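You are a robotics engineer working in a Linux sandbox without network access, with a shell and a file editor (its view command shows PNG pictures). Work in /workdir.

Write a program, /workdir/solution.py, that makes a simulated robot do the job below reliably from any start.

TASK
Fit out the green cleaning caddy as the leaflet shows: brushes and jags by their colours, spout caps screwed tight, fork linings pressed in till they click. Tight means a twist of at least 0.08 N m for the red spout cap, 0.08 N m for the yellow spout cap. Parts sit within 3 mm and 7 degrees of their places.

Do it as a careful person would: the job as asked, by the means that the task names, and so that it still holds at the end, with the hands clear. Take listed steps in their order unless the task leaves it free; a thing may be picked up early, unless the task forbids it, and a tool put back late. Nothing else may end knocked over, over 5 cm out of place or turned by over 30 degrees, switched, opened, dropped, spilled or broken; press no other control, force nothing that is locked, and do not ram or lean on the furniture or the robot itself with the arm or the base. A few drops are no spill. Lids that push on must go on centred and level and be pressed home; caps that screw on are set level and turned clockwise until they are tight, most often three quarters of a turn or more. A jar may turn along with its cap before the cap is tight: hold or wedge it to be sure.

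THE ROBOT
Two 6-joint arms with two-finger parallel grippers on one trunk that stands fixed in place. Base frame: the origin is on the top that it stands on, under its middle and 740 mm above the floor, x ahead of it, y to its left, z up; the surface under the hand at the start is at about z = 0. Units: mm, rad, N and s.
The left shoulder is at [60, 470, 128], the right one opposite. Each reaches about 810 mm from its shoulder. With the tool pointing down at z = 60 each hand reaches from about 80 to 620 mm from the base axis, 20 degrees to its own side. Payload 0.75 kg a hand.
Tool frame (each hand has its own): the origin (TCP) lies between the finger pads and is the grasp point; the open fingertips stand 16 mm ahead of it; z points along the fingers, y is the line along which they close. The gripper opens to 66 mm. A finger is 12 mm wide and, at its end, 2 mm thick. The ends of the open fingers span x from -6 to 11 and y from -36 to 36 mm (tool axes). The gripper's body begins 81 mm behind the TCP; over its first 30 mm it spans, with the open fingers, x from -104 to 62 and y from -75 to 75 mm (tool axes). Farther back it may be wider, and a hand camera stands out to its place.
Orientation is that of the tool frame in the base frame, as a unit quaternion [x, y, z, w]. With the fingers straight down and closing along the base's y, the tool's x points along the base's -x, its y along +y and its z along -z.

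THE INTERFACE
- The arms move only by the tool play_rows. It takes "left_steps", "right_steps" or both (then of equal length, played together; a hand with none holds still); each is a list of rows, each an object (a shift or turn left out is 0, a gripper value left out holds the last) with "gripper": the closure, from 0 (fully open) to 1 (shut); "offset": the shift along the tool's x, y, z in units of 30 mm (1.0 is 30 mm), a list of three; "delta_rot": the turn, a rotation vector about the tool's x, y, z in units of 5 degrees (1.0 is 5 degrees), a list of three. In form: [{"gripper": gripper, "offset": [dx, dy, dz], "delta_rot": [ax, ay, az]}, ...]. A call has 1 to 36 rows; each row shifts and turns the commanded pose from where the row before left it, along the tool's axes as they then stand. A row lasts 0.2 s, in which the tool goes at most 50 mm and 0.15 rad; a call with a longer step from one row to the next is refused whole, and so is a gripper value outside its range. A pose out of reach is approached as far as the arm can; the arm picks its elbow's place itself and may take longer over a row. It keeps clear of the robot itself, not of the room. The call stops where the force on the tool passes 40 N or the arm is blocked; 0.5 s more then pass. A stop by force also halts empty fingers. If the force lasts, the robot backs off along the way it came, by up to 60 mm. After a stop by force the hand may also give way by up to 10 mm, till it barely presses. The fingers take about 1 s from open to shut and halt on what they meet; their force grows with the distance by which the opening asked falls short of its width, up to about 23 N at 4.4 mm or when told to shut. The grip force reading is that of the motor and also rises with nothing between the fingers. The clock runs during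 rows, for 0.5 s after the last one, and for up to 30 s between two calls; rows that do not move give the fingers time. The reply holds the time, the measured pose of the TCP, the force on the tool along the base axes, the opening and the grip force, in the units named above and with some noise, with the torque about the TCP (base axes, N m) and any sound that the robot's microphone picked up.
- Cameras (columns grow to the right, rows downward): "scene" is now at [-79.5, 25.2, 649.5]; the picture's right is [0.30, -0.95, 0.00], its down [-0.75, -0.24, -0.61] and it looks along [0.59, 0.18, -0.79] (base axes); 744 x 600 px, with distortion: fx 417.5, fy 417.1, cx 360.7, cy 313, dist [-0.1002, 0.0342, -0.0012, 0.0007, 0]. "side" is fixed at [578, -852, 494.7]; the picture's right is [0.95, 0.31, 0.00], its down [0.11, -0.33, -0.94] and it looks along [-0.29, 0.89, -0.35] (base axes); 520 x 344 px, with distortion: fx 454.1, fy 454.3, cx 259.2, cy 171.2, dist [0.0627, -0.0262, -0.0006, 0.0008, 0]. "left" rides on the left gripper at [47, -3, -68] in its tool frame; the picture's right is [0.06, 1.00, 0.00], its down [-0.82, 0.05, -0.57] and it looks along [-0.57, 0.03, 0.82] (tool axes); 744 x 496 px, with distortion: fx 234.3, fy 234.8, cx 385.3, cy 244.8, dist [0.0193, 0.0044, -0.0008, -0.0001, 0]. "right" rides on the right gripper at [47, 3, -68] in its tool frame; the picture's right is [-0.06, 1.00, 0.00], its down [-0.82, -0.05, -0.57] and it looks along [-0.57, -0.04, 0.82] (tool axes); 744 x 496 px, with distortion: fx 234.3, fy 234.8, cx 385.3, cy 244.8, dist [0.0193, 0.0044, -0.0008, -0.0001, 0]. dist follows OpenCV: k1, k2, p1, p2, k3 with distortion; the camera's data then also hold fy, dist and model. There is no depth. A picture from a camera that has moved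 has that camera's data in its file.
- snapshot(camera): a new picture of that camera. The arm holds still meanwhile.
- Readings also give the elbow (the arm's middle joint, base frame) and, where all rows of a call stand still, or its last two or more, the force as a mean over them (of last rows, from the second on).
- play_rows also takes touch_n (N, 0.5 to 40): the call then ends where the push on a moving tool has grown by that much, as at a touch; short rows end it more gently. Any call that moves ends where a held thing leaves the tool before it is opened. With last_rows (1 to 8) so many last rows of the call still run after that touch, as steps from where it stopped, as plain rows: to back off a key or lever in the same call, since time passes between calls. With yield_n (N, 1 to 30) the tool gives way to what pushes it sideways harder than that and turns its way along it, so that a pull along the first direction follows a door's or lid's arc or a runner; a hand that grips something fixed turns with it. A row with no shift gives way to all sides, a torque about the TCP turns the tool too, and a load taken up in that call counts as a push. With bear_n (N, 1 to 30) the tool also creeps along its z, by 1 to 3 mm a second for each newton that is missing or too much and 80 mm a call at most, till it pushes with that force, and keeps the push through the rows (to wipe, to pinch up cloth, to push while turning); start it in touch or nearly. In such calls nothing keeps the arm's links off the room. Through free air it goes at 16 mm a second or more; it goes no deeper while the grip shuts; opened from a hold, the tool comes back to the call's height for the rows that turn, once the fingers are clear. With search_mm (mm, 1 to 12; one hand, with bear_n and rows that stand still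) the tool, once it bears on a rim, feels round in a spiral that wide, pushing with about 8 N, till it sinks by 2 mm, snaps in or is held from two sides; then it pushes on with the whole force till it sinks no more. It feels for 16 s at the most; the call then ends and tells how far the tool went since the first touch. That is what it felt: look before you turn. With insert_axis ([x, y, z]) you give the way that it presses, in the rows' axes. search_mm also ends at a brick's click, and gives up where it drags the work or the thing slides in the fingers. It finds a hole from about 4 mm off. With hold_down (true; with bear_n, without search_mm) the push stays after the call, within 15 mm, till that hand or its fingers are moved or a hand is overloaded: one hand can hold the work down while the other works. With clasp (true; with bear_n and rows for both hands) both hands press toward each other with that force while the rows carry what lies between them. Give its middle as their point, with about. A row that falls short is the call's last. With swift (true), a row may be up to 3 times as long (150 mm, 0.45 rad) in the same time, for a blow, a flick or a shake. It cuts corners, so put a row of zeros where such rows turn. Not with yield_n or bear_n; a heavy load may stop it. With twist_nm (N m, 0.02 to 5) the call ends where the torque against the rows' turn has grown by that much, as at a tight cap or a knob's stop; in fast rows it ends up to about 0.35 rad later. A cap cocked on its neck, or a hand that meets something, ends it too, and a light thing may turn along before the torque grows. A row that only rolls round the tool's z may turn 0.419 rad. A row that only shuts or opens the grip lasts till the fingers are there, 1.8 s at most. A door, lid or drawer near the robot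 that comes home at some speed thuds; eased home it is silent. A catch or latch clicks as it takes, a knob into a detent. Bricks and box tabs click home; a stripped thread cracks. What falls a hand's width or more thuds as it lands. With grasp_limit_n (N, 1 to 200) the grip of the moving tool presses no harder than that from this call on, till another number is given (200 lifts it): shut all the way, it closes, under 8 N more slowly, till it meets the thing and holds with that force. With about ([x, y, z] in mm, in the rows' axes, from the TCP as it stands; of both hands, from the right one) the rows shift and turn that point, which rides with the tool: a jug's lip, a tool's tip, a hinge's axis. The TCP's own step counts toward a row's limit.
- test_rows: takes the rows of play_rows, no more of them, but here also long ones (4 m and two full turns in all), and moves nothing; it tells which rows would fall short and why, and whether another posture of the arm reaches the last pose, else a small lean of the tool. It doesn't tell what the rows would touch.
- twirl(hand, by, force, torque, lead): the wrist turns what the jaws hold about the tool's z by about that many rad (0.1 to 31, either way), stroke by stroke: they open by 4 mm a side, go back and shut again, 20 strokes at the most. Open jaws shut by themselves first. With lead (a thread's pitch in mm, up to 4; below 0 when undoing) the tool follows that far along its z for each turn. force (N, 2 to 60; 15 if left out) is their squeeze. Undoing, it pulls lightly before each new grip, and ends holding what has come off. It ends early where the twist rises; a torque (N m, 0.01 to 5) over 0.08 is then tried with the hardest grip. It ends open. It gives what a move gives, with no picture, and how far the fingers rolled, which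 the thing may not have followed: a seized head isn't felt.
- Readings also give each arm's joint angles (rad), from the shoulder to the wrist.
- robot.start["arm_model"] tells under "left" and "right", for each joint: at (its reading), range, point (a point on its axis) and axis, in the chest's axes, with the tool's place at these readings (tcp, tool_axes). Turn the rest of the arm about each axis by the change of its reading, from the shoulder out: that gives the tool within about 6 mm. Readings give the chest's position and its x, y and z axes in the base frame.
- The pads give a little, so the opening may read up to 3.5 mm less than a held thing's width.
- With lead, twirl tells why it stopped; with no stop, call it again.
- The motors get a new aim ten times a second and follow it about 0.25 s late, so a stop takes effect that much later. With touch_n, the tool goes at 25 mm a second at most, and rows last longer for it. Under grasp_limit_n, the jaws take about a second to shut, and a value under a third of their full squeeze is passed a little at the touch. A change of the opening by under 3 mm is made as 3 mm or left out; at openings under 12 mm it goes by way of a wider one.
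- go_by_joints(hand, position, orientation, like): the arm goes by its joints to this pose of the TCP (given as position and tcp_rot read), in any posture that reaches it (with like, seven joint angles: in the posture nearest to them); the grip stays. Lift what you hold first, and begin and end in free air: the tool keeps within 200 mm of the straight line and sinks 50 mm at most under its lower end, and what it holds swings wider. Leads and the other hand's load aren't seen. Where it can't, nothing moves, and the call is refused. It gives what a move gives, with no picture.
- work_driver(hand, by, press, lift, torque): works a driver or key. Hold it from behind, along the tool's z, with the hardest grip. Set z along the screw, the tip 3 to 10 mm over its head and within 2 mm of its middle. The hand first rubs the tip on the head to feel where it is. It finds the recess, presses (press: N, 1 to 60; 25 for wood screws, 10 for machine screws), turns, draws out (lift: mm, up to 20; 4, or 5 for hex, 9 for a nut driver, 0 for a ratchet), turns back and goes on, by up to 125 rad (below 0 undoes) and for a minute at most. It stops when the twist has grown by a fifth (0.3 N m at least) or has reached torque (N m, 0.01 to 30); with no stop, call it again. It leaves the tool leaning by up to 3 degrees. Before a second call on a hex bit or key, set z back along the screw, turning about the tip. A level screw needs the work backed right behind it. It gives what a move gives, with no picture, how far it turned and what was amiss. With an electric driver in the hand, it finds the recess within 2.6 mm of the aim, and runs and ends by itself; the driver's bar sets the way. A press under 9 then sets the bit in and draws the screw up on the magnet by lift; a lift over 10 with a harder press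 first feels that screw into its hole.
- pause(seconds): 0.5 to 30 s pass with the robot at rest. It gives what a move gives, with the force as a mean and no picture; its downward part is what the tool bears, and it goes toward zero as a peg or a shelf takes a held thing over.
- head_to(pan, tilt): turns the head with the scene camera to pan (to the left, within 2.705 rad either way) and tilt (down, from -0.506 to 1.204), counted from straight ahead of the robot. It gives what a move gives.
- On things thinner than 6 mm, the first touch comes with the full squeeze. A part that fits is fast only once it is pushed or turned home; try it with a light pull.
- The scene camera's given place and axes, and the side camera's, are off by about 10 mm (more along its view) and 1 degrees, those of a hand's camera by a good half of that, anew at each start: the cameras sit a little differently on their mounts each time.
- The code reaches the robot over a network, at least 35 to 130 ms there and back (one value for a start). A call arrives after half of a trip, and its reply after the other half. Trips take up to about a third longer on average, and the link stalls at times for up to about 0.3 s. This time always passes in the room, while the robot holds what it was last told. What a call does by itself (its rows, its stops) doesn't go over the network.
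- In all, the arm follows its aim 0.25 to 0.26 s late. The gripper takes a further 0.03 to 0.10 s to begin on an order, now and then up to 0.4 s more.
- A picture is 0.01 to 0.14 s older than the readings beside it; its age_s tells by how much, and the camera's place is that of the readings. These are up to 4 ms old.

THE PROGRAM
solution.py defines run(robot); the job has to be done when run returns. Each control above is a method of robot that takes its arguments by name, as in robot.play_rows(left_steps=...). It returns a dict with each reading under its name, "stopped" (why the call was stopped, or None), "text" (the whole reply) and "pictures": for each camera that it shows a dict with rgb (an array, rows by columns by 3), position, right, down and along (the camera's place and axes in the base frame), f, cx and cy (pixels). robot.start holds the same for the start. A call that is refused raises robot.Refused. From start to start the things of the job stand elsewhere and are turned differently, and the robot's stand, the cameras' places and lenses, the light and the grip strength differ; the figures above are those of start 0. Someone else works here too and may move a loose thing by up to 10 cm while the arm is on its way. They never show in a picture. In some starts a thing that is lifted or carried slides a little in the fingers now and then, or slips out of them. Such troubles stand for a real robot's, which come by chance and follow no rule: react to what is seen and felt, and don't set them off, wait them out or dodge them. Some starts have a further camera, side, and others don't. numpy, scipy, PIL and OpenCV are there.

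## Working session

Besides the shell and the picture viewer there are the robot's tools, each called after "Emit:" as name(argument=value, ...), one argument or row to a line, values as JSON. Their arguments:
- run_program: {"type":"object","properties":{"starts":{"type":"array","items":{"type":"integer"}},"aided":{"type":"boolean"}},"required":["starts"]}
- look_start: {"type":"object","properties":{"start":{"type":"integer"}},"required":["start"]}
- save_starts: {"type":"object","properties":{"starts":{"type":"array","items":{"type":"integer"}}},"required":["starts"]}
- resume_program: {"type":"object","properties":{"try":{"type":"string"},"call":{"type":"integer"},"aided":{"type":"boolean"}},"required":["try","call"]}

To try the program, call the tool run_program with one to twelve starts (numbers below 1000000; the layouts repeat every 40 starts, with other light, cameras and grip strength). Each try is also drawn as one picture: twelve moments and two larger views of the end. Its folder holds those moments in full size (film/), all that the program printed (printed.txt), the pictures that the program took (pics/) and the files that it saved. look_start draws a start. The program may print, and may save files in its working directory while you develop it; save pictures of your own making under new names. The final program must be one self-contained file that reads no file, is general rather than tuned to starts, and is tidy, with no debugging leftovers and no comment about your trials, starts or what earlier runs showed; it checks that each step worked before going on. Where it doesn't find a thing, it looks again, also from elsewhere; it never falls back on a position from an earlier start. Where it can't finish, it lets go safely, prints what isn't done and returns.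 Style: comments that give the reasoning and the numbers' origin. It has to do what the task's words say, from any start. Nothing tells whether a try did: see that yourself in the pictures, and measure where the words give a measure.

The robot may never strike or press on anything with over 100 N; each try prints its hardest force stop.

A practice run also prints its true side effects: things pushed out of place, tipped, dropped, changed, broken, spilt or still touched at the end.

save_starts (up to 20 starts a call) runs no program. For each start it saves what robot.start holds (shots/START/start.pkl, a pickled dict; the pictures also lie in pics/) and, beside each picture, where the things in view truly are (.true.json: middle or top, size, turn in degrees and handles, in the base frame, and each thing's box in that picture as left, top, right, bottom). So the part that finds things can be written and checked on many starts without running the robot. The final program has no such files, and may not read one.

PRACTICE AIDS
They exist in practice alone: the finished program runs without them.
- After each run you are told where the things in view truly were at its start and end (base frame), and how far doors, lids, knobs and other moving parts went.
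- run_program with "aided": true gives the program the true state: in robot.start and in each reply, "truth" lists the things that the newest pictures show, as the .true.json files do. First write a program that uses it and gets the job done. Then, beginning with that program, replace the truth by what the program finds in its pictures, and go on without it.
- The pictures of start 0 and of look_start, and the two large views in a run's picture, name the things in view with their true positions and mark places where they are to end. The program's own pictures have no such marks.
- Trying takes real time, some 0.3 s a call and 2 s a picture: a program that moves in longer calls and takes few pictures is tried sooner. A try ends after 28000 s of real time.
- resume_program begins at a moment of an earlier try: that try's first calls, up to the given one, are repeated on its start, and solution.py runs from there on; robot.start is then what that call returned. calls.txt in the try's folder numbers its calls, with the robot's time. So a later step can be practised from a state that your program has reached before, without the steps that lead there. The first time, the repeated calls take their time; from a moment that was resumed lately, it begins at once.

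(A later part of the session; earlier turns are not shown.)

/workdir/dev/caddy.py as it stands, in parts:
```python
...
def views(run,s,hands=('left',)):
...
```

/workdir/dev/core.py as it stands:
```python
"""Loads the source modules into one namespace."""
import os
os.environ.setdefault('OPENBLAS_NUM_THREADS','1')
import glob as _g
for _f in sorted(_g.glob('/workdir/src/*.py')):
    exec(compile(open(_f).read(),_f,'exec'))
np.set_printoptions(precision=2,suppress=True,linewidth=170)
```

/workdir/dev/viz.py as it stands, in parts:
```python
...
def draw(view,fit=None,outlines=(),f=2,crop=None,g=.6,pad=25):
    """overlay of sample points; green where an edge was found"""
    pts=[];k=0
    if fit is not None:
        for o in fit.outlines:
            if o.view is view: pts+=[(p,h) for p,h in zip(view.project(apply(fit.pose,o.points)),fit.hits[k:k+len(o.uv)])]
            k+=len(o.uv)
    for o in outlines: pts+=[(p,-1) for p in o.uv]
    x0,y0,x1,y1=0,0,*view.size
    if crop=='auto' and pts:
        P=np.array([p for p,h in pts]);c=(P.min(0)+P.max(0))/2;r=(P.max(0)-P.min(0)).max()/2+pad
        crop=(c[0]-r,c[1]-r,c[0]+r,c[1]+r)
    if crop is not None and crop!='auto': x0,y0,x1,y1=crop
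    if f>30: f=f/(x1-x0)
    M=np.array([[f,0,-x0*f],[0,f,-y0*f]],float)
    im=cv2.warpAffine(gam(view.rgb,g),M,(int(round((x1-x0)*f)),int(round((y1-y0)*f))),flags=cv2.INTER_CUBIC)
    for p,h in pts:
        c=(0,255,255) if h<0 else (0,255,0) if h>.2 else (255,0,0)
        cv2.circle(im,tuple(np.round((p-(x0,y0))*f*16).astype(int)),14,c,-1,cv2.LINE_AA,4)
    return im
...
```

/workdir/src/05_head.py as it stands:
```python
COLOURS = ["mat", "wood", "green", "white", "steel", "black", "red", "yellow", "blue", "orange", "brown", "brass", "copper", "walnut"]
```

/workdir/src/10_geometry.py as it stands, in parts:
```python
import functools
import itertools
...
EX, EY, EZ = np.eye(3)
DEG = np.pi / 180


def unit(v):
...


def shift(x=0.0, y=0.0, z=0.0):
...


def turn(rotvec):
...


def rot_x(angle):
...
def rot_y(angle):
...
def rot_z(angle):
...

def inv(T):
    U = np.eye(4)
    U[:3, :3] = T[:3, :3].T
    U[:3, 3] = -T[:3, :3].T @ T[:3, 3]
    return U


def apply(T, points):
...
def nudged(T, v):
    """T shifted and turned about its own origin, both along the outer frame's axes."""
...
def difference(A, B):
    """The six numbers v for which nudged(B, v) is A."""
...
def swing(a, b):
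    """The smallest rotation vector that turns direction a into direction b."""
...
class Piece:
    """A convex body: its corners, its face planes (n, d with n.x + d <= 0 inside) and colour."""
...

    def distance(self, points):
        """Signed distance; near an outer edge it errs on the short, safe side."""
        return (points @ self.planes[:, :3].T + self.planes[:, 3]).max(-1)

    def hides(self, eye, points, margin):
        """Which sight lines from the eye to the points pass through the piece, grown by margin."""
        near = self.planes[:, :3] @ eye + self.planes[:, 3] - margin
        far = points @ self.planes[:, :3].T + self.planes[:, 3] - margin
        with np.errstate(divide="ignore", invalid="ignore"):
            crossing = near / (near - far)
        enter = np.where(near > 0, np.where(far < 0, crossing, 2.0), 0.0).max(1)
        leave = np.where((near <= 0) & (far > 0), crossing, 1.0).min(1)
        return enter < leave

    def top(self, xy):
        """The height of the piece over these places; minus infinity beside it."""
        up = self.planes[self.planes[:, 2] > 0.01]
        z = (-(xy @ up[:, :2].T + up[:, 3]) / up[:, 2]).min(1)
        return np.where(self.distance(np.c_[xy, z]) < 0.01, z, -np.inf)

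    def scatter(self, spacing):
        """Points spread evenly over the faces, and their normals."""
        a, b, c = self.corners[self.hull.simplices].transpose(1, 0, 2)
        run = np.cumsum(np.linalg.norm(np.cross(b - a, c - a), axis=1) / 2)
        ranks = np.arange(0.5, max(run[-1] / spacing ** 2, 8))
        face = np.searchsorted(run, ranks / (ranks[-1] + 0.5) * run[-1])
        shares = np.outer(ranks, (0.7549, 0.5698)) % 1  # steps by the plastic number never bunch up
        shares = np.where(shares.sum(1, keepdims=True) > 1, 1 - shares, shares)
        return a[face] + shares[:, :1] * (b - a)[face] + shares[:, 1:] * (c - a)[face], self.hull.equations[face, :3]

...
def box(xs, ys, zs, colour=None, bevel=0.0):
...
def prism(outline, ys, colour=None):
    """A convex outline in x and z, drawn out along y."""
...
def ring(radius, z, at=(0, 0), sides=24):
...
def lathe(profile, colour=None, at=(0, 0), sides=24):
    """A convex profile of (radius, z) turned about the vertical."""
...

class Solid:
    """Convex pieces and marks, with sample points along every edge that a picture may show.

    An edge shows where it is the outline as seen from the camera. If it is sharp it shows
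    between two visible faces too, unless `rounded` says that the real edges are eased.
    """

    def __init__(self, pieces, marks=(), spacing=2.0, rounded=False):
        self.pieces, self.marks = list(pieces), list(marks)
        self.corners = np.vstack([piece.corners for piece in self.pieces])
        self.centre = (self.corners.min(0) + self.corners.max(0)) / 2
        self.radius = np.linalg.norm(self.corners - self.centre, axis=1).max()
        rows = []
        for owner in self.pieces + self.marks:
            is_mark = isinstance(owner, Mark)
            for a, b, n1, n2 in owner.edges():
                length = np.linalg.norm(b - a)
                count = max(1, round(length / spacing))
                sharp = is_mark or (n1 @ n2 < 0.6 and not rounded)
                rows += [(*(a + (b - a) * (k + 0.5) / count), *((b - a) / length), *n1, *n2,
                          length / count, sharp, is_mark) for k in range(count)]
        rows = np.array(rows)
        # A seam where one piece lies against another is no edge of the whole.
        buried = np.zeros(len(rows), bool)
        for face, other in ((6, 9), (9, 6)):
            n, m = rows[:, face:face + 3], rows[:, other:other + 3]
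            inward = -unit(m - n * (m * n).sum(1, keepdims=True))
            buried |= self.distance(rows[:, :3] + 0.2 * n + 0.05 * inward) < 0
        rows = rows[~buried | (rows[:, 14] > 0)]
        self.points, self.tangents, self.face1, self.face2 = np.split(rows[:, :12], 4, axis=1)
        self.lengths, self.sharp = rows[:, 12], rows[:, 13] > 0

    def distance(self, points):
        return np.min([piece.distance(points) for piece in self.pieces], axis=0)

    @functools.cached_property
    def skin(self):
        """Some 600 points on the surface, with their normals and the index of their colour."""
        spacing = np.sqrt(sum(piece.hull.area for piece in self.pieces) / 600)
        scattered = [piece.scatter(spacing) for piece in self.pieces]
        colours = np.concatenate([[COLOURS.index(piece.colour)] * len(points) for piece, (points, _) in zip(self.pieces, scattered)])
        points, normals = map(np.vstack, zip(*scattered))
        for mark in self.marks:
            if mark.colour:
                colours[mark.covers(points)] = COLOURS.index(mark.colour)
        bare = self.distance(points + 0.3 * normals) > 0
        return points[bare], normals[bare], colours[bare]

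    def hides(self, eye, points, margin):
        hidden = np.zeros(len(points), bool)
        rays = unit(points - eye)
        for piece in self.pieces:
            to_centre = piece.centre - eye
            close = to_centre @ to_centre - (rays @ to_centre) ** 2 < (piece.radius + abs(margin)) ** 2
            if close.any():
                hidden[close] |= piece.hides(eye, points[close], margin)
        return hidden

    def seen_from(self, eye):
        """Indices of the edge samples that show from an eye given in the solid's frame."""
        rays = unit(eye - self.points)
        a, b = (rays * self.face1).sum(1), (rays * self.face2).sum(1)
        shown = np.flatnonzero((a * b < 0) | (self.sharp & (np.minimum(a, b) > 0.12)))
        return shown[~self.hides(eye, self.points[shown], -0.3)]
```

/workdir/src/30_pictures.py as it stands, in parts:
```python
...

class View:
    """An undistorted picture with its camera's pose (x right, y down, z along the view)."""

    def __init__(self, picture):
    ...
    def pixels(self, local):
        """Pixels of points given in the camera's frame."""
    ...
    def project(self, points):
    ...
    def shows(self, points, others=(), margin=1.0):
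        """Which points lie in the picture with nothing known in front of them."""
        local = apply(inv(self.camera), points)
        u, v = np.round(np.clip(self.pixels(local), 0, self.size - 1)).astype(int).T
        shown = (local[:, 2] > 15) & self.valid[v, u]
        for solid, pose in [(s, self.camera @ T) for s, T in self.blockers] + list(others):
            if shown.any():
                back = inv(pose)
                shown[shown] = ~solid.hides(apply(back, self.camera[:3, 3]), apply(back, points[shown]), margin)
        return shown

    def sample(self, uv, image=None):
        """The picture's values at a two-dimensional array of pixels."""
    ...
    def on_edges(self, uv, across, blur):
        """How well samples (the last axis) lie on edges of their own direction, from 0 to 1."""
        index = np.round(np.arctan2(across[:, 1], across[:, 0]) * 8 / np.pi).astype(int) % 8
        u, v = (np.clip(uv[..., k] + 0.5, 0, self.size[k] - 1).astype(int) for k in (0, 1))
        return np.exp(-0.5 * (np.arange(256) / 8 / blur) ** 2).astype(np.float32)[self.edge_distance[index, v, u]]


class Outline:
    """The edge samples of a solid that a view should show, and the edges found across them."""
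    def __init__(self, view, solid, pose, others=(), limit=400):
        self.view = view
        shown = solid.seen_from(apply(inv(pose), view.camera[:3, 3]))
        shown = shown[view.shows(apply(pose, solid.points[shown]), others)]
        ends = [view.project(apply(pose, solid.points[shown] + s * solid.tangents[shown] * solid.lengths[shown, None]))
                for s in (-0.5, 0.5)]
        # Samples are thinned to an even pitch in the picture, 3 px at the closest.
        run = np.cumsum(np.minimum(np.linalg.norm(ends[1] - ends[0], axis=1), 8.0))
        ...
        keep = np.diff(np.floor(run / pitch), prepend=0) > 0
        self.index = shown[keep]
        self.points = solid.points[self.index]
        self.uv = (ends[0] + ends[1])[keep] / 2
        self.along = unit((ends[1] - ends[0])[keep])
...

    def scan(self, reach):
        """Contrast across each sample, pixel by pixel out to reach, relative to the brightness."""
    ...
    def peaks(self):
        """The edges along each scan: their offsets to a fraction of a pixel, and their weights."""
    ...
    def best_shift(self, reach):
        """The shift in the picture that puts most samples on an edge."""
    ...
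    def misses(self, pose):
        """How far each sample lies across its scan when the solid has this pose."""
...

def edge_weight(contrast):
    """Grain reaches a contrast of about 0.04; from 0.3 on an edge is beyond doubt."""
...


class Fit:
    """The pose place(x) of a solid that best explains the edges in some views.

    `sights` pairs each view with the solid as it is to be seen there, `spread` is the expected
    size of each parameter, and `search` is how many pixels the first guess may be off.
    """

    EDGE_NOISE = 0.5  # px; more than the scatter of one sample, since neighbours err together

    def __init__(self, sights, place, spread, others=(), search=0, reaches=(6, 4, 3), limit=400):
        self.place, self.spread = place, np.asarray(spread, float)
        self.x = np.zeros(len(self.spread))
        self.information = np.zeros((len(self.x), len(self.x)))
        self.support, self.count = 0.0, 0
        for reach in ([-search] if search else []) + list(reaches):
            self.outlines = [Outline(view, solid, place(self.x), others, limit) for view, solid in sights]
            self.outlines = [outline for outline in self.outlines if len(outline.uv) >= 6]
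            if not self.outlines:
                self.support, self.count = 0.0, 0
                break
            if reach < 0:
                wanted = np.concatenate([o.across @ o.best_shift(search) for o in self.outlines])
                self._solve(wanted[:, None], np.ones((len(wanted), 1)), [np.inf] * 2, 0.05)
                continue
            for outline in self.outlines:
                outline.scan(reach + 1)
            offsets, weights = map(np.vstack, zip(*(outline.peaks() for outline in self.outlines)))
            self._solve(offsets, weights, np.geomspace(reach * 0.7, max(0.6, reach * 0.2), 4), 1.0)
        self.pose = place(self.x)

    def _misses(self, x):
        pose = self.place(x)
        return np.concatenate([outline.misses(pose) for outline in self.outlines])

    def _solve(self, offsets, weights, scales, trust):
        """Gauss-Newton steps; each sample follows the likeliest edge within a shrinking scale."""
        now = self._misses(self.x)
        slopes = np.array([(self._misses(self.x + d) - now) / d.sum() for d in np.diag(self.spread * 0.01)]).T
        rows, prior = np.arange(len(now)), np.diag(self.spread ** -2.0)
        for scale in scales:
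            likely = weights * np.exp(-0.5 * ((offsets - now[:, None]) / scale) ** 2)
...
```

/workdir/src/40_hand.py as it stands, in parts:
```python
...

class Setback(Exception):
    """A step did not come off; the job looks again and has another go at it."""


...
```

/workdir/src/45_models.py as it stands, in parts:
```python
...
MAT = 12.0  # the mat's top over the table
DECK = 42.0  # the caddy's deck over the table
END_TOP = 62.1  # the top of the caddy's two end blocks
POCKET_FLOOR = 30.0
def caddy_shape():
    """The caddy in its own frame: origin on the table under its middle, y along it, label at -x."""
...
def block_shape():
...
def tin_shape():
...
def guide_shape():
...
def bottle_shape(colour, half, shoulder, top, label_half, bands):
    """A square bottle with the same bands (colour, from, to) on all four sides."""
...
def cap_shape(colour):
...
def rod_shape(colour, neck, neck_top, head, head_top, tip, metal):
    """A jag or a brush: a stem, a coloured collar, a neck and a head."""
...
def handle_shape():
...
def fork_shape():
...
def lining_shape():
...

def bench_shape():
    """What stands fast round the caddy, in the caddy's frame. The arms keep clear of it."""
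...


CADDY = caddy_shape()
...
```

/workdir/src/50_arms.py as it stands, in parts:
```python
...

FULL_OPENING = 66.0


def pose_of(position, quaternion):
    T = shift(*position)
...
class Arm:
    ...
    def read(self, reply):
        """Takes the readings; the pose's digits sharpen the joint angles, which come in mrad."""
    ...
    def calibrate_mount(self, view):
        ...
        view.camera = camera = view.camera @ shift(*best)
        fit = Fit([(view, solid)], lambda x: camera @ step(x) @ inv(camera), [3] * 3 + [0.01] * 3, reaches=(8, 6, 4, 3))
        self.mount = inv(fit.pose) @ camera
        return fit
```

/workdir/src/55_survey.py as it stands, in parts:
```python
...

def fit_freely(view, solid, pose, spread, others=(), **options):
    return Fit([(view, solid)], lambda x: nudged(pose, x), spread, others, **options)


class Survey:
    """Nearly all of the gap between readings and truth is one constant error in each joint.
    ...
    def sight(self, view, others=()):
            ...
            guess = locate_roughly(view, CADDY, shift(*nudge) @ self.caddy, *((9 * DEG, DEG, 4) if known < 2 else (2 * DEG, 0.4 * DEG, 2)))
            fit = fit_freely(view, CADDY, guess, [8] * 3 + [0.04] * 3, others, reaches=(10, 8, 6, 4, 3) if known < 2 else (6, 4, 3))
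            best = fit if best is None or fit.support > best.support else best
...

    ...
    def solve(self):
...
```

View /workdir/pics/a.png

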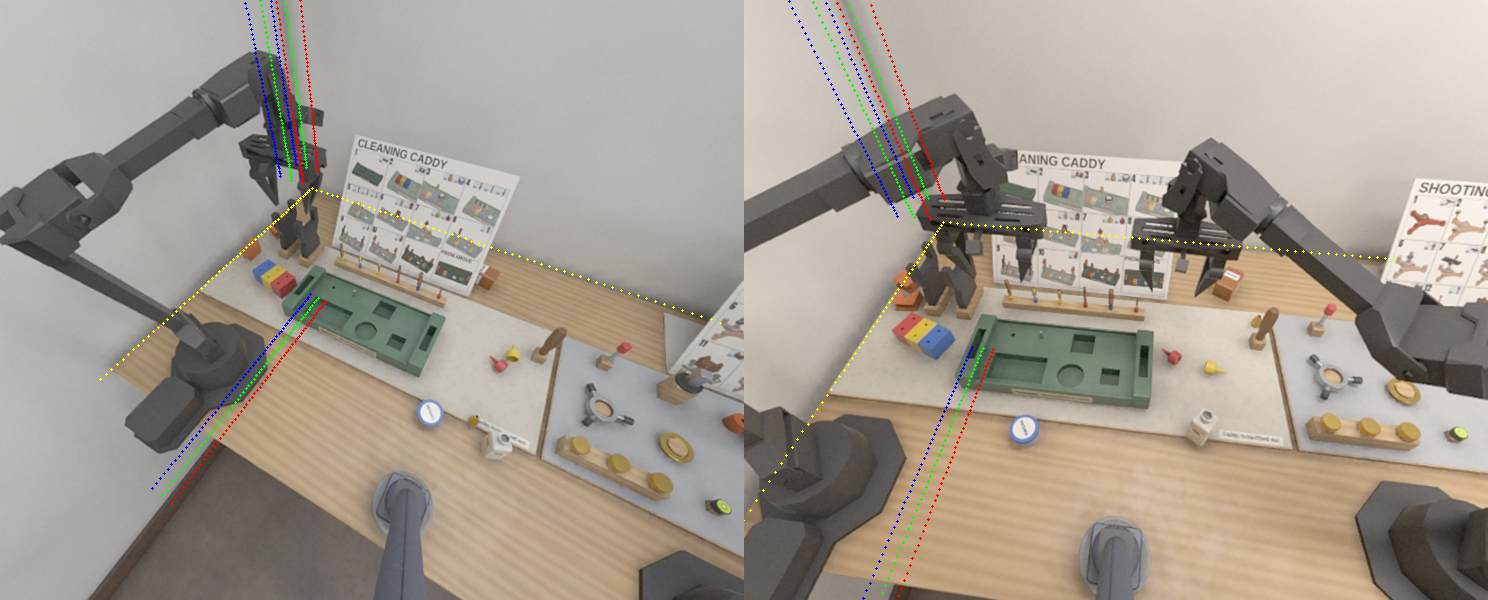

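```bash
cd /workdir && rm src/05_head.py && python3 - <<'E'
p='src/10_geometry.py';s=open(p).read()
s=s.replace('''    def hides(self, eye, points, margin):
        """Which sight''','''    @functools.cached_property
    def fences(self):
        """Planes that touch the piece: its faces, and a fan of them round every sharp edge."""
        fans = [unit(n + (m - n) * share) for _, _, n, m in self.edges() if n @ m < 0.8 for share in (0.3, 0.5, 0.7)]
        normals = unit(np.unique(np.round(list(self.planes[:, :3]) + fans, 3) + 0.0, axis=0))
        return np.c_[normals, -(self.corners @ normals.T).max(0)]

    def gap(self, poses, other):
        """The distance to another piece at each of some poses in its frame; never too long."""
        def beyond(fences, corners):
            return (fences @ corners).min(2).max(1)
        ours, theirs = (np.c_[piece.corners, np.ones(len(piece.corners))].T for piece in (self, other))
        return np.maximum(beyond(other.fences, poses @ ours), beyond(self.fences, inv(poses) @ theirs))

    def hides(self, eye, points, margin):
        """Which sight''')
s=s.replace('''def inv(T):
    U = np.eye(4)
    U[:3, :3] = T[:3, :3].T
    U[:3, 3] = -T[:3, :3].T @ T[:3, 3]
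    return U
''','''def inv(T):
    U = T.copy()
    U[..., :3, :3] = np.swapaxes(T[..., :3, :3], -1, -2)
    U[..., :3, 3:] = -U[..., :3, :3] @ T[..., :3, 3:]
    return U
''')
# edge samples become lazy
a=s.index('        rows = []\n        for owner in self.pieces + self.marks:');b=s.index('    def distance(self, points):\n        return np.min(')
s=s[:a]+'''        self.spacing, self.rounded = spacing, rounded

    @functools.cached_property
    def edges(self):
        rows = []
        for owner in self.pieces + self.marks:
            is_mark = isinstance(owner, Mark)
            for a, b, n1, n2 in owner.edges():
                length = np.linalg.norm(b - a)
                count = max(1, round(length / self.spacing))
                sharp = is_mark or (n1 @ n2 < 0.6 and not self.rounded)
                rows += [(*(a + (b - a) * (k + 0.5) / count), *((b - a) / count), *n1, *n2, sharp, is_mark)
                         for k in range(count)]
        rows = np.array(rows)
        # A seam where one piece lies against another is no edge of the whole.
        buried = np.zeros(len(rows), bool)
        for face, other in ((6, 9), (9, 6)):
            n, m = rows[:, face:face + 3], rows[:, other:other + 3]
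            inward = -unit(m - n * (m * n).sum(1, keepdims=True))
            buried |= self.distance(rows[:, :3] + 0.2 * n + 0.05 * inward) < 0
        rows = rows[~buried | (rows[:, 13] > 0)]
        return Edges(*(part.copy() for part in np.split(rows[:, :12], 4, axis=1)), rows[:, 12] > 0)

'''+s[b:]
s=s.replace('''class Solid:
''','''Edges = collections.namedtuple("Edges", "points spans face1 face2 sharp")


class Solid:
''').replace('import functools','import collections\nimport functools')
a=s.index('        rays = unit(eye - self.points)')
s=s[:a]+'''        edges = self.edges
        rays = unit(eye - edges.points)
        a, b = np.einsum("ij,ij->i", rays, edges.face1), np.einsum("ij,ij->i", rays, edges.face2)
        shown = np.flatnonzero((a * b < 0) | (edges.sharp & (np.minimum(a, b) > 0.12)))
        return shown[~self.hides(eye, edges.points[shown], -0.3)]

    def moved(self, pose):
        return Solid([Piece(apply(pose, piece.corners)) for piece in self.pieces])

    def gaps(self, poses, obstacles, cap):
        """For each pose, the least distance to some (solid, pose) pairs; exact only from -1 to cap."""
        gap = np.full(len(poses), float(cap))
        centres = np.array([(*piece.centre, 1) for piece in self.pieces])
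        radii = np.array([piece.radius for piece in self.pieces])
        middles = (poses @ np.r_[self.centre, 1])[:, :3]
        for solid, at in obstacles:
            close = np.linalg.norm(middles - apply(at, solid.centre), axis=1) < self.radius + solid.radius + cap
            close = np.flatnonzero(close & (gap > -1))
            local = inv(at) @ poses[close]
            spheres = np.swapaxes(local @ centres.T, 1, 2)[..., :3]
            for other in solid.pieces if len(close) else ():
                least = other.distance(spheres) - radii
                for k in np.flatnonzero(least.min(0) < cap):
                    near = (least[:, k] < gap[close]) & (gap[close] > -1)
                    if near.any():
                        gap[close[near]] = np.minimum(gap[close[near]], self.pieces[k].gap(local[near], other))
        return gap
'''
s=s.replace('''    def hides(self, eye, points, margin):
        hidden = np.zeros(len(points), bool)
        rays = unit(points - eye)
''','''    def hides(self, eye, points, margin):
        hidden = np.zeros(len(points), bool)
        rays = unit(points - eye)
''')
s=s.replace('''DEG = np.pi / 180
''','''DEG = np.pi / 180
''')
open(p,'w').write(s)

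p='src/30_pictures.py';s=open(p).read()
s=s.replace('''class View:
''','''# Each surface's colour against that of the mat: log(red / green), log(green / blue) and
# log(brightness), as the mean and the scatter measured under many lights. "pale" is the mat,
# white plastic, paper and steel alike.
PALETTE = {
    "pale": ((0, 0, -0.1), (0.04, 0.05, 0.5)), "wood": ((0.16, 0.22, -0.2), (0.03, 0.05, 0.3)),
    "green": ((-0.24, 0.09, -0.65), (0.07, 0.05, 0.35)), "black": ((0.04, 0, -1.25), (0.07, 0.08, 0.25)),
    "red": ((0.78, 0.04, -0.5), (0.16, 0.1, 0.35)), "yellow": ((0.14, 0.85, -0.15), (0.06, 0.25, 0.35)),
    "blue": ((-0.28, -0.52, -0.4), (0.15, 0.16, 0.35)), "orange": ((0.57, 0.34, -0.6), (0.07, 0.07, 0.3)),
    "brown": ((0.39, 0.26, -0.7), (0.08, 0.1, 0.3)), "brass": ((0.19, 0.56, -0.45), (0.05, 0.15, 0.3)),
    "copper": ((0.31, 0.2, -0.7), (0.06, 0.08, 0.3)), "walnut": ((0.25, 0.22, -0.8), (0.04, 0.06, 0.2)),
}
COLOURS = list(PALETTE)


class View:
''')
s=s.replace('''        for solid, pose in [(s, self.camera @ T) for s, T in self.blockers] + list(others):
            if shown.any():
                back = inv(pose)
                shown[shown] = ~solid.hides(apply(back, self.camera[:3, 3]), apply(back, points[shown]), margin)
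        return shown
''','''        blockers = [(solid, self.camera @ pose) for solid, pose in self.blockers] + list(others)
        shown[shown] = in_sight(self.camera[:3, 3], points[shown], blockers, margin)
        return shown
''')
s=s.replace('''class View:
''','''def in_sight(eye, points, obstacles, margin):
    """Which points can be seen from the eye past some (solid, pose) pairs."""
    shown, rays = np.ones(len(points), bool), unit(points - eye)
    for solid, pose in obstacles:
        to_centre = apply(pose, solid.centre) - eye
        close = shown & (to_centre @ to_centre - (rays @ to_centre) ** 2 < (solid.radius + abs(margin)) ** 2)
        if close.any():
            back = inv(pose)
            shown[close] = ~solid.hides(apply(back, eye), apply(back, points[close]), margin)
    return shown


class View:
''',1)
s=s.replace('''    @functools.cached_property
    def edge_distance(self):''','''    def balance(self, white):
        """Given the mat's colour in this picture, rates how well each pixel suits each colour."""
        levels = np.arange(4, 256, 8.0)
        ratios = np.stack(np.meshgrid(levels, levels, levels, indexing="ij"), -1).reshape(-1, 3) / white
        logs = np.log(np.c_[ratios, ratios.mean(1)] + 0.12)  # the 0.12 tames the grain of dark pixels
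        features = np.c_[logs[:, 0] - logs[:, 1], logs[:, 1] - logs[:, 2], logs[:, 3]]
        likely = np.array([(1 + (((features - mean) / scatter) ** 2).sum(1) / 8) ** -5.5 / np.prod(scatter)
                           for mean, scatter in PALETTE.values()])
        self.suits = np.sqrt(likely / likely.max(0)).astype(np.float32)
        self.codes = ((cv2.GaussianBlur(self.rgb, (0, 0), 0.7) >> 3) @ (1024, 32, 1)).astype(np.uint16)

    def in_colour(self, uv, colours):
        """How well the pixels at samples (the last axis) suit the samples' colours, from 0 to 1."""
        u, v = self.indices(uv)
        return self.suits[colours, self.codes[v, u]]

    def indices(self, uv):
        return (np.clip(uv[..., k] + 0.5, 0, self.size[k] - 1).astype(int) for k in (0, 1))

    @functools.cached_property
    def edge_distance(self):''')
s=s.replace('''        u, v = (np.clip(uv[..., k] + 0.5, 0, self.size[k] - 1).astype(int) for k in (0, 1))
        return np.exp''','''        u, v = self.indices(uv)
        return np.exp''')
s=s.replace('''        u, v = np.round(np.clip(self.pixels(local), 0, self.size - 1)).astype(int).T
''','''        u, v = self.indices(self.pixels(local))
''')
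a=s.index('        shown = solid.seen_from(');b=s.index('        # Samples are thinned')
s=s[:a]+'''        shown = solid.seen_from(apply(inv(pose), view.camera[:3, 3]))
        shown = shown[view.shows(apply(pose, solid.edges.points[shown]), others)]
        ends = [view.project(apply(pose, solid.edges.points[shown] + s * solid.edges.spans[shown])) for s in (-0.5, 0.5)]
'''+s[b:]
s=s.replace('''        self.index = shown[keep]
        self.points = solid.points[self.index]
''','''        self.points = solid.edges.points[shown[keep]]
''')
s=s.replace('''def edge_weight(contrast):''','''class Patches:
    """Points of a solid's surface that a view should show, with their colours and weights."""

    def __init__(self, view, solid, pose, others=(), stride=1):
        points, normals, colours = (values[::stride] for values in solid.skin)
        eye = apply(inv(pose), view.camera[:3, 3])
        facing = (unit(eye - points) * normals).sum(1)
        shown = np.flatnonzero(facing > 0.2)
        shown = shown[~solid.hides(eye, points[shown], -0.3)]
        clear = view.shows(apply(pose, points[shown]), others)
        self.share = clear.mean() if len(clear) else 0.0  # of what it turns toward the camera
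        shown = shown[clear]
        self.uv, self.colours = view.project(apply(pose, points[shown])), colours[shown]
        # A small patch of its own colour, a collar or a stripe, says more than its area.
        self.weights = facing[shown] / np.sqrt(np.bincount(self.colours, facing[shown])[self.colours])
        self.weights /= max(self.weights.sum(), 1e-9)
        self.support = view.in_colour(self.uv, self.colours) @ self.weights


def edge_weight(contrast):''')
a=s.index('class Fit:')
s=s[:a]+'''class Fit:
    """The pose place(x) of a solid that best explains the edges in some views.

    `spread` is the expected size of each parameter, and `search` is how many pixels the first
    guess may be off. The first view counts as exact; each other one may be off by a pixel or two.
    """

    EDGE_NOISE = 0.5  # px; more than the scatter of one sample, since neighbours err together
    VIEW_SLACK = 1.2  # px

    def __init__(self, views, solid, place, spread, others=(), search=0, reaches=(6, 4, 3), limit=400):
        self.place, self.free = place, len(spread)
        self.spread = np.r_[spread, [self.VIEW_SLACK] * 2 * (len(views) - 1)]
        self.x = np.zeros(len(self.spread))
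        self.information = np.zeros((len(self.x), len(self.x)))
        for reach in ([0] if search else []) + list(reaches):
            outlines = [Outline(view, solid, self.pose, others, limit) for view in views]
            self.outlines = {k: outline for k, outline in enumerate(outlines) if len(outline.uv) >= 6}
            if not self.outlines:
                self.support, self.count = 0.0, 0
                break
            if reach == 0:
                wanted = np.concatenate([o.across @ o.best_shift(search) for o in self.outlines.values()])
                self._solve(wanted[:, None], np.ones((len(wanted), 1)), [np.inf] * 2, 0.05)
                continue
            for outline in self.outlines.values():
                outline.scan(reach + 1)
            offsets, weights = map(np.vstack, zip(*(outline.peaks() for outline in self.outlines.values())))
            self._solve(offsets, weights, np.geomspace(reach * 0.7, max(0.6, reach * 0.2), 4), 1.0)

    @property
    def pose(self):
        return self.place(self.x[:self.free])

    def _misses(self, x):
        pose, slips = self.place(x[:self.free]), np.r_[0, 0, x[self.free:]].reshape(-1, 2)
        return np.concatenate([outline.misses(pose) + outline.across @ slips[k] for k, outline in self.outlines.items()])

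    def _solve(self, offsets, weights, scales, trust):
        """Gauss-Newton steps; each sample follows the likeliest edge within a shrinking scale."""
        now = self._misses(self.x)
        slopes = np.array([(self._misses(self.x + d) - now) / d.sum() for d in np.diag(self.spread * 0.01)]).T
        rows, prior = np.arange(len(now)), np.diag(self.spread ** -2.0)
        for scale in scales:
            likely = weights * np.exp(-0.5 * ((offsets - now[:, None]) / scale) ** 2)
            choice = likely.argmax(1)
            weight = likely[rows, choice] * trust / self.EDGE_NOISE ** 2
            self.information = slopes.T @ (slopes * weight[:, None])
            pull = slopes.T @ (weight * (offsets[rows, choice] - now)) - prior @ self.x
            change = np.linalg.solve(self.information + prior, pull)
            self.x, now = self.x + change, now + slopes @ change
        self.hits = (weights * (np.abs(offsets - now[:, None]) < 1.0)).max(1)
        self.support, self.count = self.hits.mean(), len(now)


def fit_freely(views, solid, pose, spread, others=(), about=(0, 0, 0), **options):
    """Fits shifts along and turns about the base axes; the turns go round the solid's point `about`."""
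    pivot, back = pose @ shift(*about), inv(shift(*about))
    return Fit(views, solid, lambda x: nudged(pivot, x) @ back, spread, others, **options)
'''
open(p,'w').write(s)

p='src/55_survey.py';s=open(p).read()
s=s.replace('''def fit_freely(view, solid, pose, spread, others=(), **options):
    return Fit([(view, solid)], lambda x: nudged(pose, x), spread, others, **options)


''','').replace('fit_freely(view, CADDY','fit_freely([view], CADDY')
open(p,'w').write(s)
p='src/50_arms.py';s=open(p).read()
s=s.replace('Fit([(view, solid)], lambda','Fit([view], solid, lambda')
open(p,'w').write(s)
p='src/45_models.py';s=open(p).read()
for c in('"steel"','"white"','"mat"'): s=s.replace(c,'"pale"')
open(p,'w').write(s)
p='dev/viz.py';s=open(p).read()
s=s.replace('for o in fit.outlines:','for o in fit.outlines.values():')
open(p,'w').write(s)
E
cat >> src/40_hand.py <<'E'


@functools.lru_cache(maxsize=None)
def gripper(width):
    """The whole hand up to the wrist. Its body is given 3 mm more than it has, its fingers none."""
    blade = [(8.5, 0, 16), (-2, 0, 16), (8.5, 2.3, 16), (-2, 2.3, 16), (23, 27, -45), (29, 6, -45), (-24, 6, -45), (-21, 27, -45)]
    root = list(itertools.product((-24, 29), (6, 28), (-45, -70)))
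    jaws = [Piece(np.add(corners, (0, width / 2, 0)) * (1, side, 1)) for corners in (blade, root) for side in (1, -1)]
    rail, motor = box((-24, 28), (-78, 78), (-67, -103)), box((-60, 25), (-23, 23), (-82, -165))
    cameras = [box((25, 66), (-10, 10), (-66, -95)), box((-115, -57), (-28, 28), (-89, -141))]
    return Solid(jaws + [rail, motor, box((-40, 40), (-40, 40), (-150, -240))] + cameras)
E
```

```text
(no output)
```

```bash
cd /workdir && python3 - <<'E'
p='src/45_models.py';s=open(p).read()
a=s.index('def bench_shape():')
s=s[:a]+'''def leaflet_shape(ys):
    return Solid([prism([(198, 0), (204, 0), (367, 266), (361, 266)], ys)])


CADDY = caddy_shape()
# What stands fast round the caddy, in the caddy's frame: what things may rest on, and the rest.
TABLE = Solid([box((-420, 440), (-1300, 435), (-60, 0))])
MAT_SHAPE = Solid([box((-114.4, 193), (-426, 431), (0, MAT))])
HOLDERS = [Solid([box((133, 155), (-157, 163), (0, 32))]), Solid([box((86, 112), (-405, -379), (0, 38))]),
           Solid([box((89.5, 178.5), (y - 16, y + 16), (0, 38)) for y in (238, 308)])]
LEAFLETS = [leaflet_shape((-212, 218)), leaflet_shape((-1100, -620))]
OTHER_KIT = Solid([box((-120, 200), (-1200, -440), (0, MAT)), box((-110, 190), (-1200, -475), (MAT, 110))])
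WALLS = Solid([box((-700, 600), (490, 600), (-50, 900)), box((495, 600), (-1300, 600), (-50, 900))])
# The robot's own head post and the feet of its arms, in the base frame.
ROBOT_PARTS = [Solid([lathe([(55, 0), (55, 100)], sides=12),
                      Piece(np.vstack([ring(28, 100, sides=12), ring(28, 700, (-90, 0), 12)]))])]
ROBOT_PARTS += [Solid([lathe([(108, 0), (108, 22)], at=shoulder[:2], sides=12), lathe([(72, 22), (62, 170)], at=shoulder[:2], sides=12)])
                for shoulder in SHOULDER.values()]
'''
open(p,'w').write(s)
E
cat > src/47_kinds.py <<'E'
# ======================================================================================
# The kinds of part: how they can lie, how they can be held, and where each one belongs
# ======================================================================================

ROUND = 24  # a round part counts as having this many equal turns
UPRIGHT, ON_SIDE, UPSIDE_DOWN, FLAT = np.eye(4), rot_y(90 * DEG), rot_y(180 * DEG), rot_x(90 * DEG)

# The pads meet a part at `point`, closing along `axis`. `pad` is the spot of the pads that
# lies there, in the tool's frame; they carry best at their middle, 6 mm from their ends.
Pinch = collections.namedtuple("Pinch", "point axis width cost pad", defaults=(0.0, (3, 0, 10)))


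class Kind:
    """`rests` are the ways it may be found, and `parks` those in which it is safe to put it down.

    `key` is the colour that gives it away; `sunk` is how deep it stands in its holder, if any.
    """

    def __init__(self, name, solid, symmetry, key, parks, rests, pinches, sunk=0.0, spare=22.0):
        self.name, self.solid, self.key, self.sunk, self.spare = name, solid, key, sunk, spare
        self.parks, self.rests, self.pinches = parks, parks + rests, pinches
        self.turns = np.array([rot_z(2 * np.pi * k / symmetry) for k in range(symmetry)])

    def yawed(self, rest):
        """The rest at every 15 degrees of yaw that makes a difference."""
        count = ROUND // len(self.turns) if abs(rest[2, 2]) > 0.99 else ROUND
        return [rot_z(2 * np.pi * k / ROUND) @ rest for k in range(count)]

    def laid(self, orientation, xy, level):
        """The pose with this orientation that has its middle over xy and rests on a level."""
        middle = apply(orientation, self.solid.centre)
        foot = apply(orientation, self.solid.corners)[:, 2].min() + (self.sunk if orientation[2, 2] > 0.9 else 0)
        return shift(xy[0] - middle[0], xy[1] - middle[1], level - foot) @ orientation

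    @functools.cached_property
    def grasps(self):
        """Pinches from every 15 degrees round the closing line that leave the hand clear of the part."""
        grasps = []
        for pinch in self.pinches:
            across = turn(swing(EY, pinch.axis)) @ DOWN
            flips = (0, np.pi) if len(self.turns) == 1 or pinch.axis[2] else (0,)  # else a turn of the part does it
            tools = np.array([shift(*pinch.point) @ across @ rot_y(lean) @ rot_z(flip) @ inv(shift(*pinch.pad))
                              for lean in np.arange(24) * 15 * DEG for flip in flips])
            clear = gripper(pinch.width + 4).gaps(tools, [(self.solid, np.eye(4))], 5) > 0.7
            grasps += [Grasp(tool, pinch, min(FULL_OPENING, pinch.width + self.spare)) for tool in tools[clear]]
        return grasps


Grasp = collections.namedtuple("Grasp", "tool pinch opening")  # the tool's pose in the part's frame


def bottle_kind(name, key, colour, half, shoulder, top, label_half, bands):
    pinches = [Pinch((0, 0, shoulder * 0.5), EY, 2 * half), Pinch((0, 0, shoulder * 0.75), EY, 2 * half, 0.2),
               Pinch((0, 0, top - 6), EY, 19.4, 3.0)]
    return Kind(name, bottle_shape(colour, half, shoulder, top, label_half, bands), 4, key, [UPRIGHT, ON_SIDE], [], pinches)


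def cap_kind(colour):
    # The second pinch has the cap on the tool's own axis, so that a roll of the wrist screws it.
    pinches = [Pinch((0, 0, 9), EY, 26.7), Pinch((0, 0, 10), EY, 26.7, 0.1, (0, 0, 10))]
    return Kind(colour + " cap", cap_shape(colour), ROUND, colour, [UPRIGHT], [ON_SIDE, rot_y(117 * DEG)], pinches)


def rod_kind(colour, name, head, solid):
    pinches = [Pinch((0, 0, 22.5), EY, 9.4, 0.0, (3, 0, 13)), Pinch((0, 0, 45), EY, 2 * head, 2.0, (3, 0, 13))]
    return Kind(f"{colour} {name}", solid, ROUND, colour, [rot_y(88 * DEG)], [UPRIGHT], pinches, sunk=14, spare=14)


BLOCK = Kind("tip block", block_shape(), 1, "yellow", [UPRIGHT, FLAT, inv(FLAT)], [ON_SIDE, inv(ON_SIDE), UPSIDE_DOWN],
             [Pinch((0, 0, 26), EX, 56), Pinch((0, 0, 20), EX, 56, 0.3), Pinch((0, 0, 20), EZ, 40, 0.3)])
GUIDE = Kind("brass guide", guide_shape(), ROUND, "brass", [UPRIGHT], [rot_y(102 * DEG), rot_y(87 * DEG)],
             [Pinch((0, 0, 11), EY, 19.6)])
TIN = Kind("patch tin", tin_shape(), ROUND, "blue", [UPRIGHT, ON_SIDE], [UPSIDE_DOWN],
           [Pinch((0, 0, 23), EY, 50.2), Pinch((0, 0, 15), EY, 50, 0.2)])
JAGS = {colour: rod_kind(colour, "jag", head, rod_shape(colour, 2, 36.4, head, 53, 57, "brass"))
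        for colour, head in (("red", 2.5), ("yellow", 3.2), ("blue", 4.4))}
BRUSHES = {colour: rod_kind(colour, "brush", head, rod_shape(colour, 0.9, 32, head, 73.5, 75, "copper"))
           for colour, head in (("red", 2.7), ("yellow", 3.5), ("blue", 4.3))}
SOLVENT = bottle_kind("solvent bottle", "brown", "brown", 22, 72.8, 86, 17, (("pale", 30.8, 49.9), ("red", 49.9, 56)))
OIL = bottle_kind("oil bottle", "print", "pale", 17, 66.3, 80, 13, (("yellow", 46.8, 51.5),))
RED_CAP, YELLOW_CAP = cap_kind("red"), cap_kind("yellow")
HANDLE = Kind("rod handle", handle_shape(), ROUND, "walnut", [ON_SIDE], [UPRIGHT],
              [Pinch((0, 0, 58), EY, 23), Pinch((0, 0, 75), EY, 23.6, 0.4)], sunk=22)
FORK = Kind("fork", fork_shape(), 2, "black", [FLAT], [UPRIGHT],
            [Pinch((0, 0, z), EY, 16, (z - 62) / 40) for z in (62, 76, 90)] + [Pinch((0, 0, 70), EX, 54, 1.0)], sunk=23)
LINING = Kind("fork lining", lining_shape(), 2, "orange", [UPRIGHT, FLAT], [ON_SIDE, UPSIDE_DOWN],
              [Pinch((0, 0, 14), EY, 25), Pinch((0, 0, 21), EX, 50.2)])

# A place is a pose in its host's frame. The host is the caddy (None) or the part in an earlier
# place, and `depth` is how far the part travels in it.
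Place = collections.namedtuple("Place", "name kind host pose depth fix", defaults=(None,))


def leaflet():
    """The places in the leaflet's order."""
    pocket = DECK - POCKET_FLOOR
    yield Place("tip block", BLOCK, None, shift(-32, 75, POCKET_FLOOR), pocket)
    yield Place("brass guide", GUIDE, None, shift(42, 45, DECK), 20.8)
    yield Place("patch tin", TIN, None, shift(-36, -28, POCKET_FLOOR), pocket)
    for row, kinds in ((-15, JAGS), (15, BRUSHES)):
        for y, colour in ((35, "red"), (0, "yellow"), (-35, "blue")):
            yield Place(kinds[colour].name, kinds[colour], "tip block", shift(row, y, 26), 14)
    yield Place("solvent bottle", SOLVENT, None, shift(38, -40, POCKET_FLOOR), pocket)
    yield Place("oil bottle", OIL, None, shift(-30, -102, POCKET_FLOOR), pocket)
    yield Place("red cap", RED_CAP, "solvent bottle", shift(0, 0, 76), 10, "screw")
    yield Place("yellow cap", YELLOW_CAP, "oil bottle", shift(0, 0, 70), 10, "screw")
    yield Place("rod handle", HANDLE, None, shift(42, 105, DECK - 19), 19)
    for name, y in (("left fork", 162), ("right fork", -162)):
        yield Place(name, FORK, None, shift(0, y, 22), END_TOP - 22)
    for side in ("left", "right"):
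        yield Place(side + " lining", LINING, side + " fork", shift(0, 0, 107.7 - 8.6), 140 - 107.7 + 8.6, "click")
E
sed -i '/^FULL_OPENING = 66.0$/,+1d' src/50_arms.py && python3 - <<'E'
p='/workdir/src/40_hand.py';s=open(p).read()
s=s.replace('class Setback(','FULL_OPENING = 66.0\n\n\nclass Setback(');open(p,'w').write(s)
E
cat > src/60_world.py <<'E'
# ======================================================================================
# What is known of the bench, and finding parts in pictures
# ======================================================================================

class Part:
    def __init__(self, kind):
        self.kind = kind
        self.pose = None  # None while it is lost or in a hand
        self.views = []  # the latest pictures that show it at this pose
        self.leaning = False  # it rests on an edge or on something else, not on a level
        self.place = None  # where it has been fitted

    @property
    def middle(self):
        return apply(self.pose, self.kind.solid.centre)


Match = collections.namedtuple("Match", "score pose leaning")


class World:
    def __init__(self, survey, places):
        self.survey, self.places = survey, places
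        self.parts = [Part(place.kind) for place in places]

    @property
    def caddy(self):
        return self.survey.caddy

    def ground(self):
        return [(solid, self.caddy) for solid in (TABLE, MAT_SHAPE)]

    def things(self, without=()):
        """What stands on the ground and may carry a part."""
        parts = [(part.kind.solid, part.pose) for part in self.parts if part.pose is not None and part not in without]
        return [(solid, self.caddy) for solid in [CADDY] + HOLDERS] + parts

    def room(self):
        return [(solid, self.caddy) for solid in LEAFLETS + [OTHER_KIT, WALLS]] + [(solid, np.eye(4)) for solid in ROBOT_PARTS]

    def obstacles(self, without=()):
        return self.ground() + self.things(without) + self.room()

    def level(self, xy, without=()):
        """The height of whatever a part would come to rest on; minus infinity off the table."""
        levels = np.full(len(xy), -np.inf)
        for solid, pose in self.ground() + self.things(without):
            if np.linalg.norm(xy - apply(pose, solid.centre)[:2], axis=1).min() < solid.radius:
                levels = np.max([levels] + [piece.top(xy, pose) for piece in solid.pieces], axis=0)
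        return levels

    def prepare(self, view):
        """Takes the light's colour from the bare mat and table, and readies the view for colours."""
        grid = np.mgrid[-300:420:14, -420:420:14].reshape(2, -1).T
        on_mat = MAT_SHAPE.distance(np.c_[grid, np.full(len(grid), MAT)]) < 0.1
        points = apply(self.caddy, np.c_[grid, np.where(on_mat, MAT, 0) + 0.5])
        shown = view.shows(points, self.obstacles(), 0)
        colours = view.sample(view.project(points[shown])[None])[0] if shown.any() else view.rgb.reshape(-1, 3)
        if shown.any():
            colours = colours / np.where(on_mat[shown, None], 1, (0.97, 0.81, 0.62))  # the table's wood against the mat
        brightness = colours.mean(1, keepdims=True) + 1
        view.balance(np.median(colours / brightness, axis=0) * np.median(brightness))
        return view

    # ---- rating and fitting a pose

    def rate(self, part, views, pose, leaning, reaches=(6, 4, 3), limit=150):
        """Fits a pose of the part to some views, and rates it from 0 to 1 by edges and colours."""
        solid, others = part.kind.solid, self.obstacles([part])
        spread = (6, 6, 6, 0.25, 0.25, 0.2) if leaning else (6, 6, 1, 0.012, 0.012, 0.2)
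        fit = fit_freely(views, solid, pose, spread, others, solid.centre, reaches=reaches, limit=limit)
        patches = [Patches(view, solid, fit.pose, others, 2) for view in views]
        colour = sum(p.support * p.share for p in patches) / max(sum(p.share for p in patches), 0.4)
        return Match((fit.support + colour) / 2 - 0.03 * leaning, fit.pose, leaning)

    def guesses(self, part, view, xy, span):
        """For each way that the part may lie, where round xy it best matches the picture."""
        kind, others = part.kind, self.obstacles([part])
        level = self.level(np.array([xy]), [part])[0]
        mm_per_px = np.linalg.norm(view.camera[:3, 3] - (*xy, level)) / view.f
        blur = max(1.5, 0.05 * kind.solid.radius / mm_per_px)  # half a step of yaw moves an edge about that far
        steps = np.arange(-span, span + 1e-6, blur * mm_per_px)
        offsets = np.array([(x, y, 0) for x in steps for y in steps])
        for rest in kind.rests:
            for orientation in kind.yawed(rest):
                pose = kind.laid(orientation, xy, level)
                outline, patches = Outline(view, kind.solid, pose, others, 50), Patches(view, kind.solid, pose, others, 5)
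                if patches.share > 0.15 and len(outline.uv) >= 6:
                    middle = apply(pose, kind.solid.centre)
                    moves = (view.project(middle + offsets) - view.project(middle))[:, None]
                    scores = (view.on_edges(outline.uv + moves, outline.across, blur).mean(1) +
                              view.in_colour(patches.uv + moves, patches.colours) @ patches.weights) / 2
                    yield scores.max() * min(1, 0.6 + patches.share), shift(*offsets[scores.argmax()]) @ pose, blur

    def locate(self, part, views, xy, span):
        """The best match for the part round xy, however it lies; the first view is searched."""
        guesses = sorted(self.guesses(part, views[0], xy, span), key=lambda guess: -guess[0])[:4]
        if not guesses or guesses[0][0] < 0.45:
            return Match(0.0, None, False)
        reaches = np.geomspace(max(4, 2.5 * guesses[0][2]), 3, 3).round().astype(int)
        matches = sorted((self.rate(part, views, pose, False, reaches, 80) for _, pose, _ in guesses), key=lambda m: -m.score)
        best = matches[0]
        levels = self.level(apply(best.pose, part.kind.solid.skin[0][::4] * 1.0)[:, :2], [part])
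        if np.ptp(levels) > 3 or best.score < 0.75:
            middle = shift(*apply(best.pose, part.kind.solid.centre))
            for lean in [(0, 0, 0)] + [sign * 0.3 * axis for axis in (EX, EY) for sign in (1, -1)]:
                matches.append(self.rate(part, views, middle @ turn(lean) @ inv(middle) @ best.pose, True, np.r_[reaches[0] + 2, reaches], 80))
        return max(matches, key=lambda m: m.score)

    # ---- finding parts

    def proposals(self, part, view):
        """Places where the picture shows about as much of the part's key colour as it should."""
        kind = part.kind
        if kind.key == "print":  # a white bottle on a pale mat shows by its lettering and its mouth
            grey = cv2.GaussianBlur(view.rgb.mean(2, dtype=np.float32), (0, 0), 0.8)
            around = cv2.morphologyEx(grey, cv2.MORPH_CLOSE, np.ones((13, 13), np.uint8))
            pale = cv2.blur(view.suits[COLOURS.index("pale")][view.codes], (5, 5)) > 0.6
            mask = cv2.dilate((pale & (grey < 0.72 * around)).view(np.uint8), np.ones((3, 3), np.uint8))
            expected = 250.0
        else:
            mask = (view.suits[COLOURS.index(kind.key)][view.codes] > 0.7).view(np.uint8)
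            mask = cv2.morphologyEx(mask, cv2.MORPH_OPEN, np.ones((3, 3), np.uint8))
            expected = kind.key_area
        eye = view.camera[:3, 3]
        _, _, stats, centres = cv2.connectedComponentsWithStats(mask & view.valid)
        found = []
        for pixels, uv in zip(stats[1:, cv2.CC_STAT_AREA], centres[1:]):
            ray = view.rays(uv)
            if ray[2] > -0.3:
                continue
            area = pixels * ((eye[2] - 25) / ray[2] / view.f) ** 2 * (ray @ view.camera[:3, 2]) ** 3
            if not 0.12 < area / expected < 4:
                continue
            for height in kind.key_heights:
                points = eye + np.outer((np.arange(110, -1, -2) + height - eye[2]) / ray[2], ray)
                landed = points[points[:, 2] - height <= self.level(points[:, :2], [part]) + 1]
                if len(landed) and np.linalg.norm(landed[0] - eye) < 450 and view.shows(landed[:1], self.obstacles([part]), 0)[0]:
                    found.append((abs(np.log(area / expected)), landed[0, :2]))
        return [xy for _, xy in sorted(found, key=lambda f: f[0])]
E
python3 - <<'E'
p='/workdir/src/10_geometry.py';s=open(p).read()
a=s.index('    def top(self, xy):');b=s.index('    def scatter(')
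s=s[:a]+'''    def top(self, xy, pose):
        """The height over these places of the piece at a pose; minus infinity beside it."""
        planes = self.planes @ inv(pose)
        up = planes[planes[:, 2] > 0.01]
        z = (-(xy @ up[:, :2].T + up[:, 3]) / up[:, 2]).min(1)
        return np.where((np.c_[xy, z] @ planes[:, :3].T + planes[:, 3]).max(1) < 0.01, z, -np.inf)

'''+s[b:]
open(p,'w').write(s)
p='/workdir/src/47_kinds.py';s=open(p).read()
s=s.replace('''    @functools.cached_property
    def grasps(self):''','''    @functools.cached_property
    def key_area(self):
        """The key colour's area in a picture: on average a body shows a quarter of its surface."""
        colours = self.solid.skin[2]
        return (colours == COLOURS.index(self.key)).sum() / 600 * sum(piece.hull.area for piece in self.solid.pieces) / 4

    @functools.cached_property
    def key_heights(self):
        """How high over its support the key colour may show; heights close together count as one."""
        points, _, colours = self.solid.skin
        keyed = points[colours == COLOURS.index(self.key)] if self.key in COLOURS else points
        heights = sorted(np.percentile(apply(self.laid(rest, (0, 0), 0), keyed)[:, 2], 65) for rest in self.rests)
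        return heights[:1] + heights[-1:] if heights[-1] - heights[0] > 20 else [np.mean(heights)]

    @functools.cached_property
    def grasps(self):''')
open(p,'w').write(s)
E
cd dev && python3 - <<'E'
import time;t=time.time()
from core import *
print(time.time()-t)
for k in {p.kind for p in leaflet()}:
    t=time.time();print(k.name,len(k.grasps),len(k.solid.edges.points),len(k.solid.skin[0]),k.key in COLOURS and round(k.key_area),np.array(k.key_heights),[len(p.fences) for p in k.solid.pieces],'%.2f'%(time.time()-t))
E
```

```text
0.44590067863464355
blue jag 48 624 569 117 [7.79] [86, 114, 82, 178] 0.03
yellow brush 48 840 584 118 [7.6] [86, 114, 82, 130] 0.03
solvent bottle 49 1208 574 3163 [31.15 61.44] [98, 170] 0.03
oil bottle 49 848 567 False [24.61 49.29] [98, 170] 0.02
yellow cap 48 504 540 748 [17.14] [170, 114, 86] 0.02
tip block 144 672 440 1652 [32.51 58.55] [42, 42, 42] 0.03
patch tin 48 900 415 504 [ 3.64 35.34] [254, 254] 0.03
rod handle 48 1452 591 1610 [16.44 58.22] [86, 266] 0.04
fork lining 48 348 529 2304 [28.56] [52, 42, 52, 42] 0.02
red cap 48 504 540 748 [17.14] [170, 114, 86] 0.02
red brush 48 840 584 119 [7.82] [86, 114, 82, 130] 0.03
red jag 48 608 560 117 [7.72] [86, 114, 82, 130] 0.03
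blue brush 47 856 585 117 [7.72] [86, 114, 82, 130] 0.03
yellow jag 48 608 559 115 [7.5] [86, 114, 82, 130] 0.02
brass guide 24 512 600 448 [13.72] [242] 0.02
fork 47 590 536 6208 [15.16 66.85] [56, 56, 42, 42] 0.03
```

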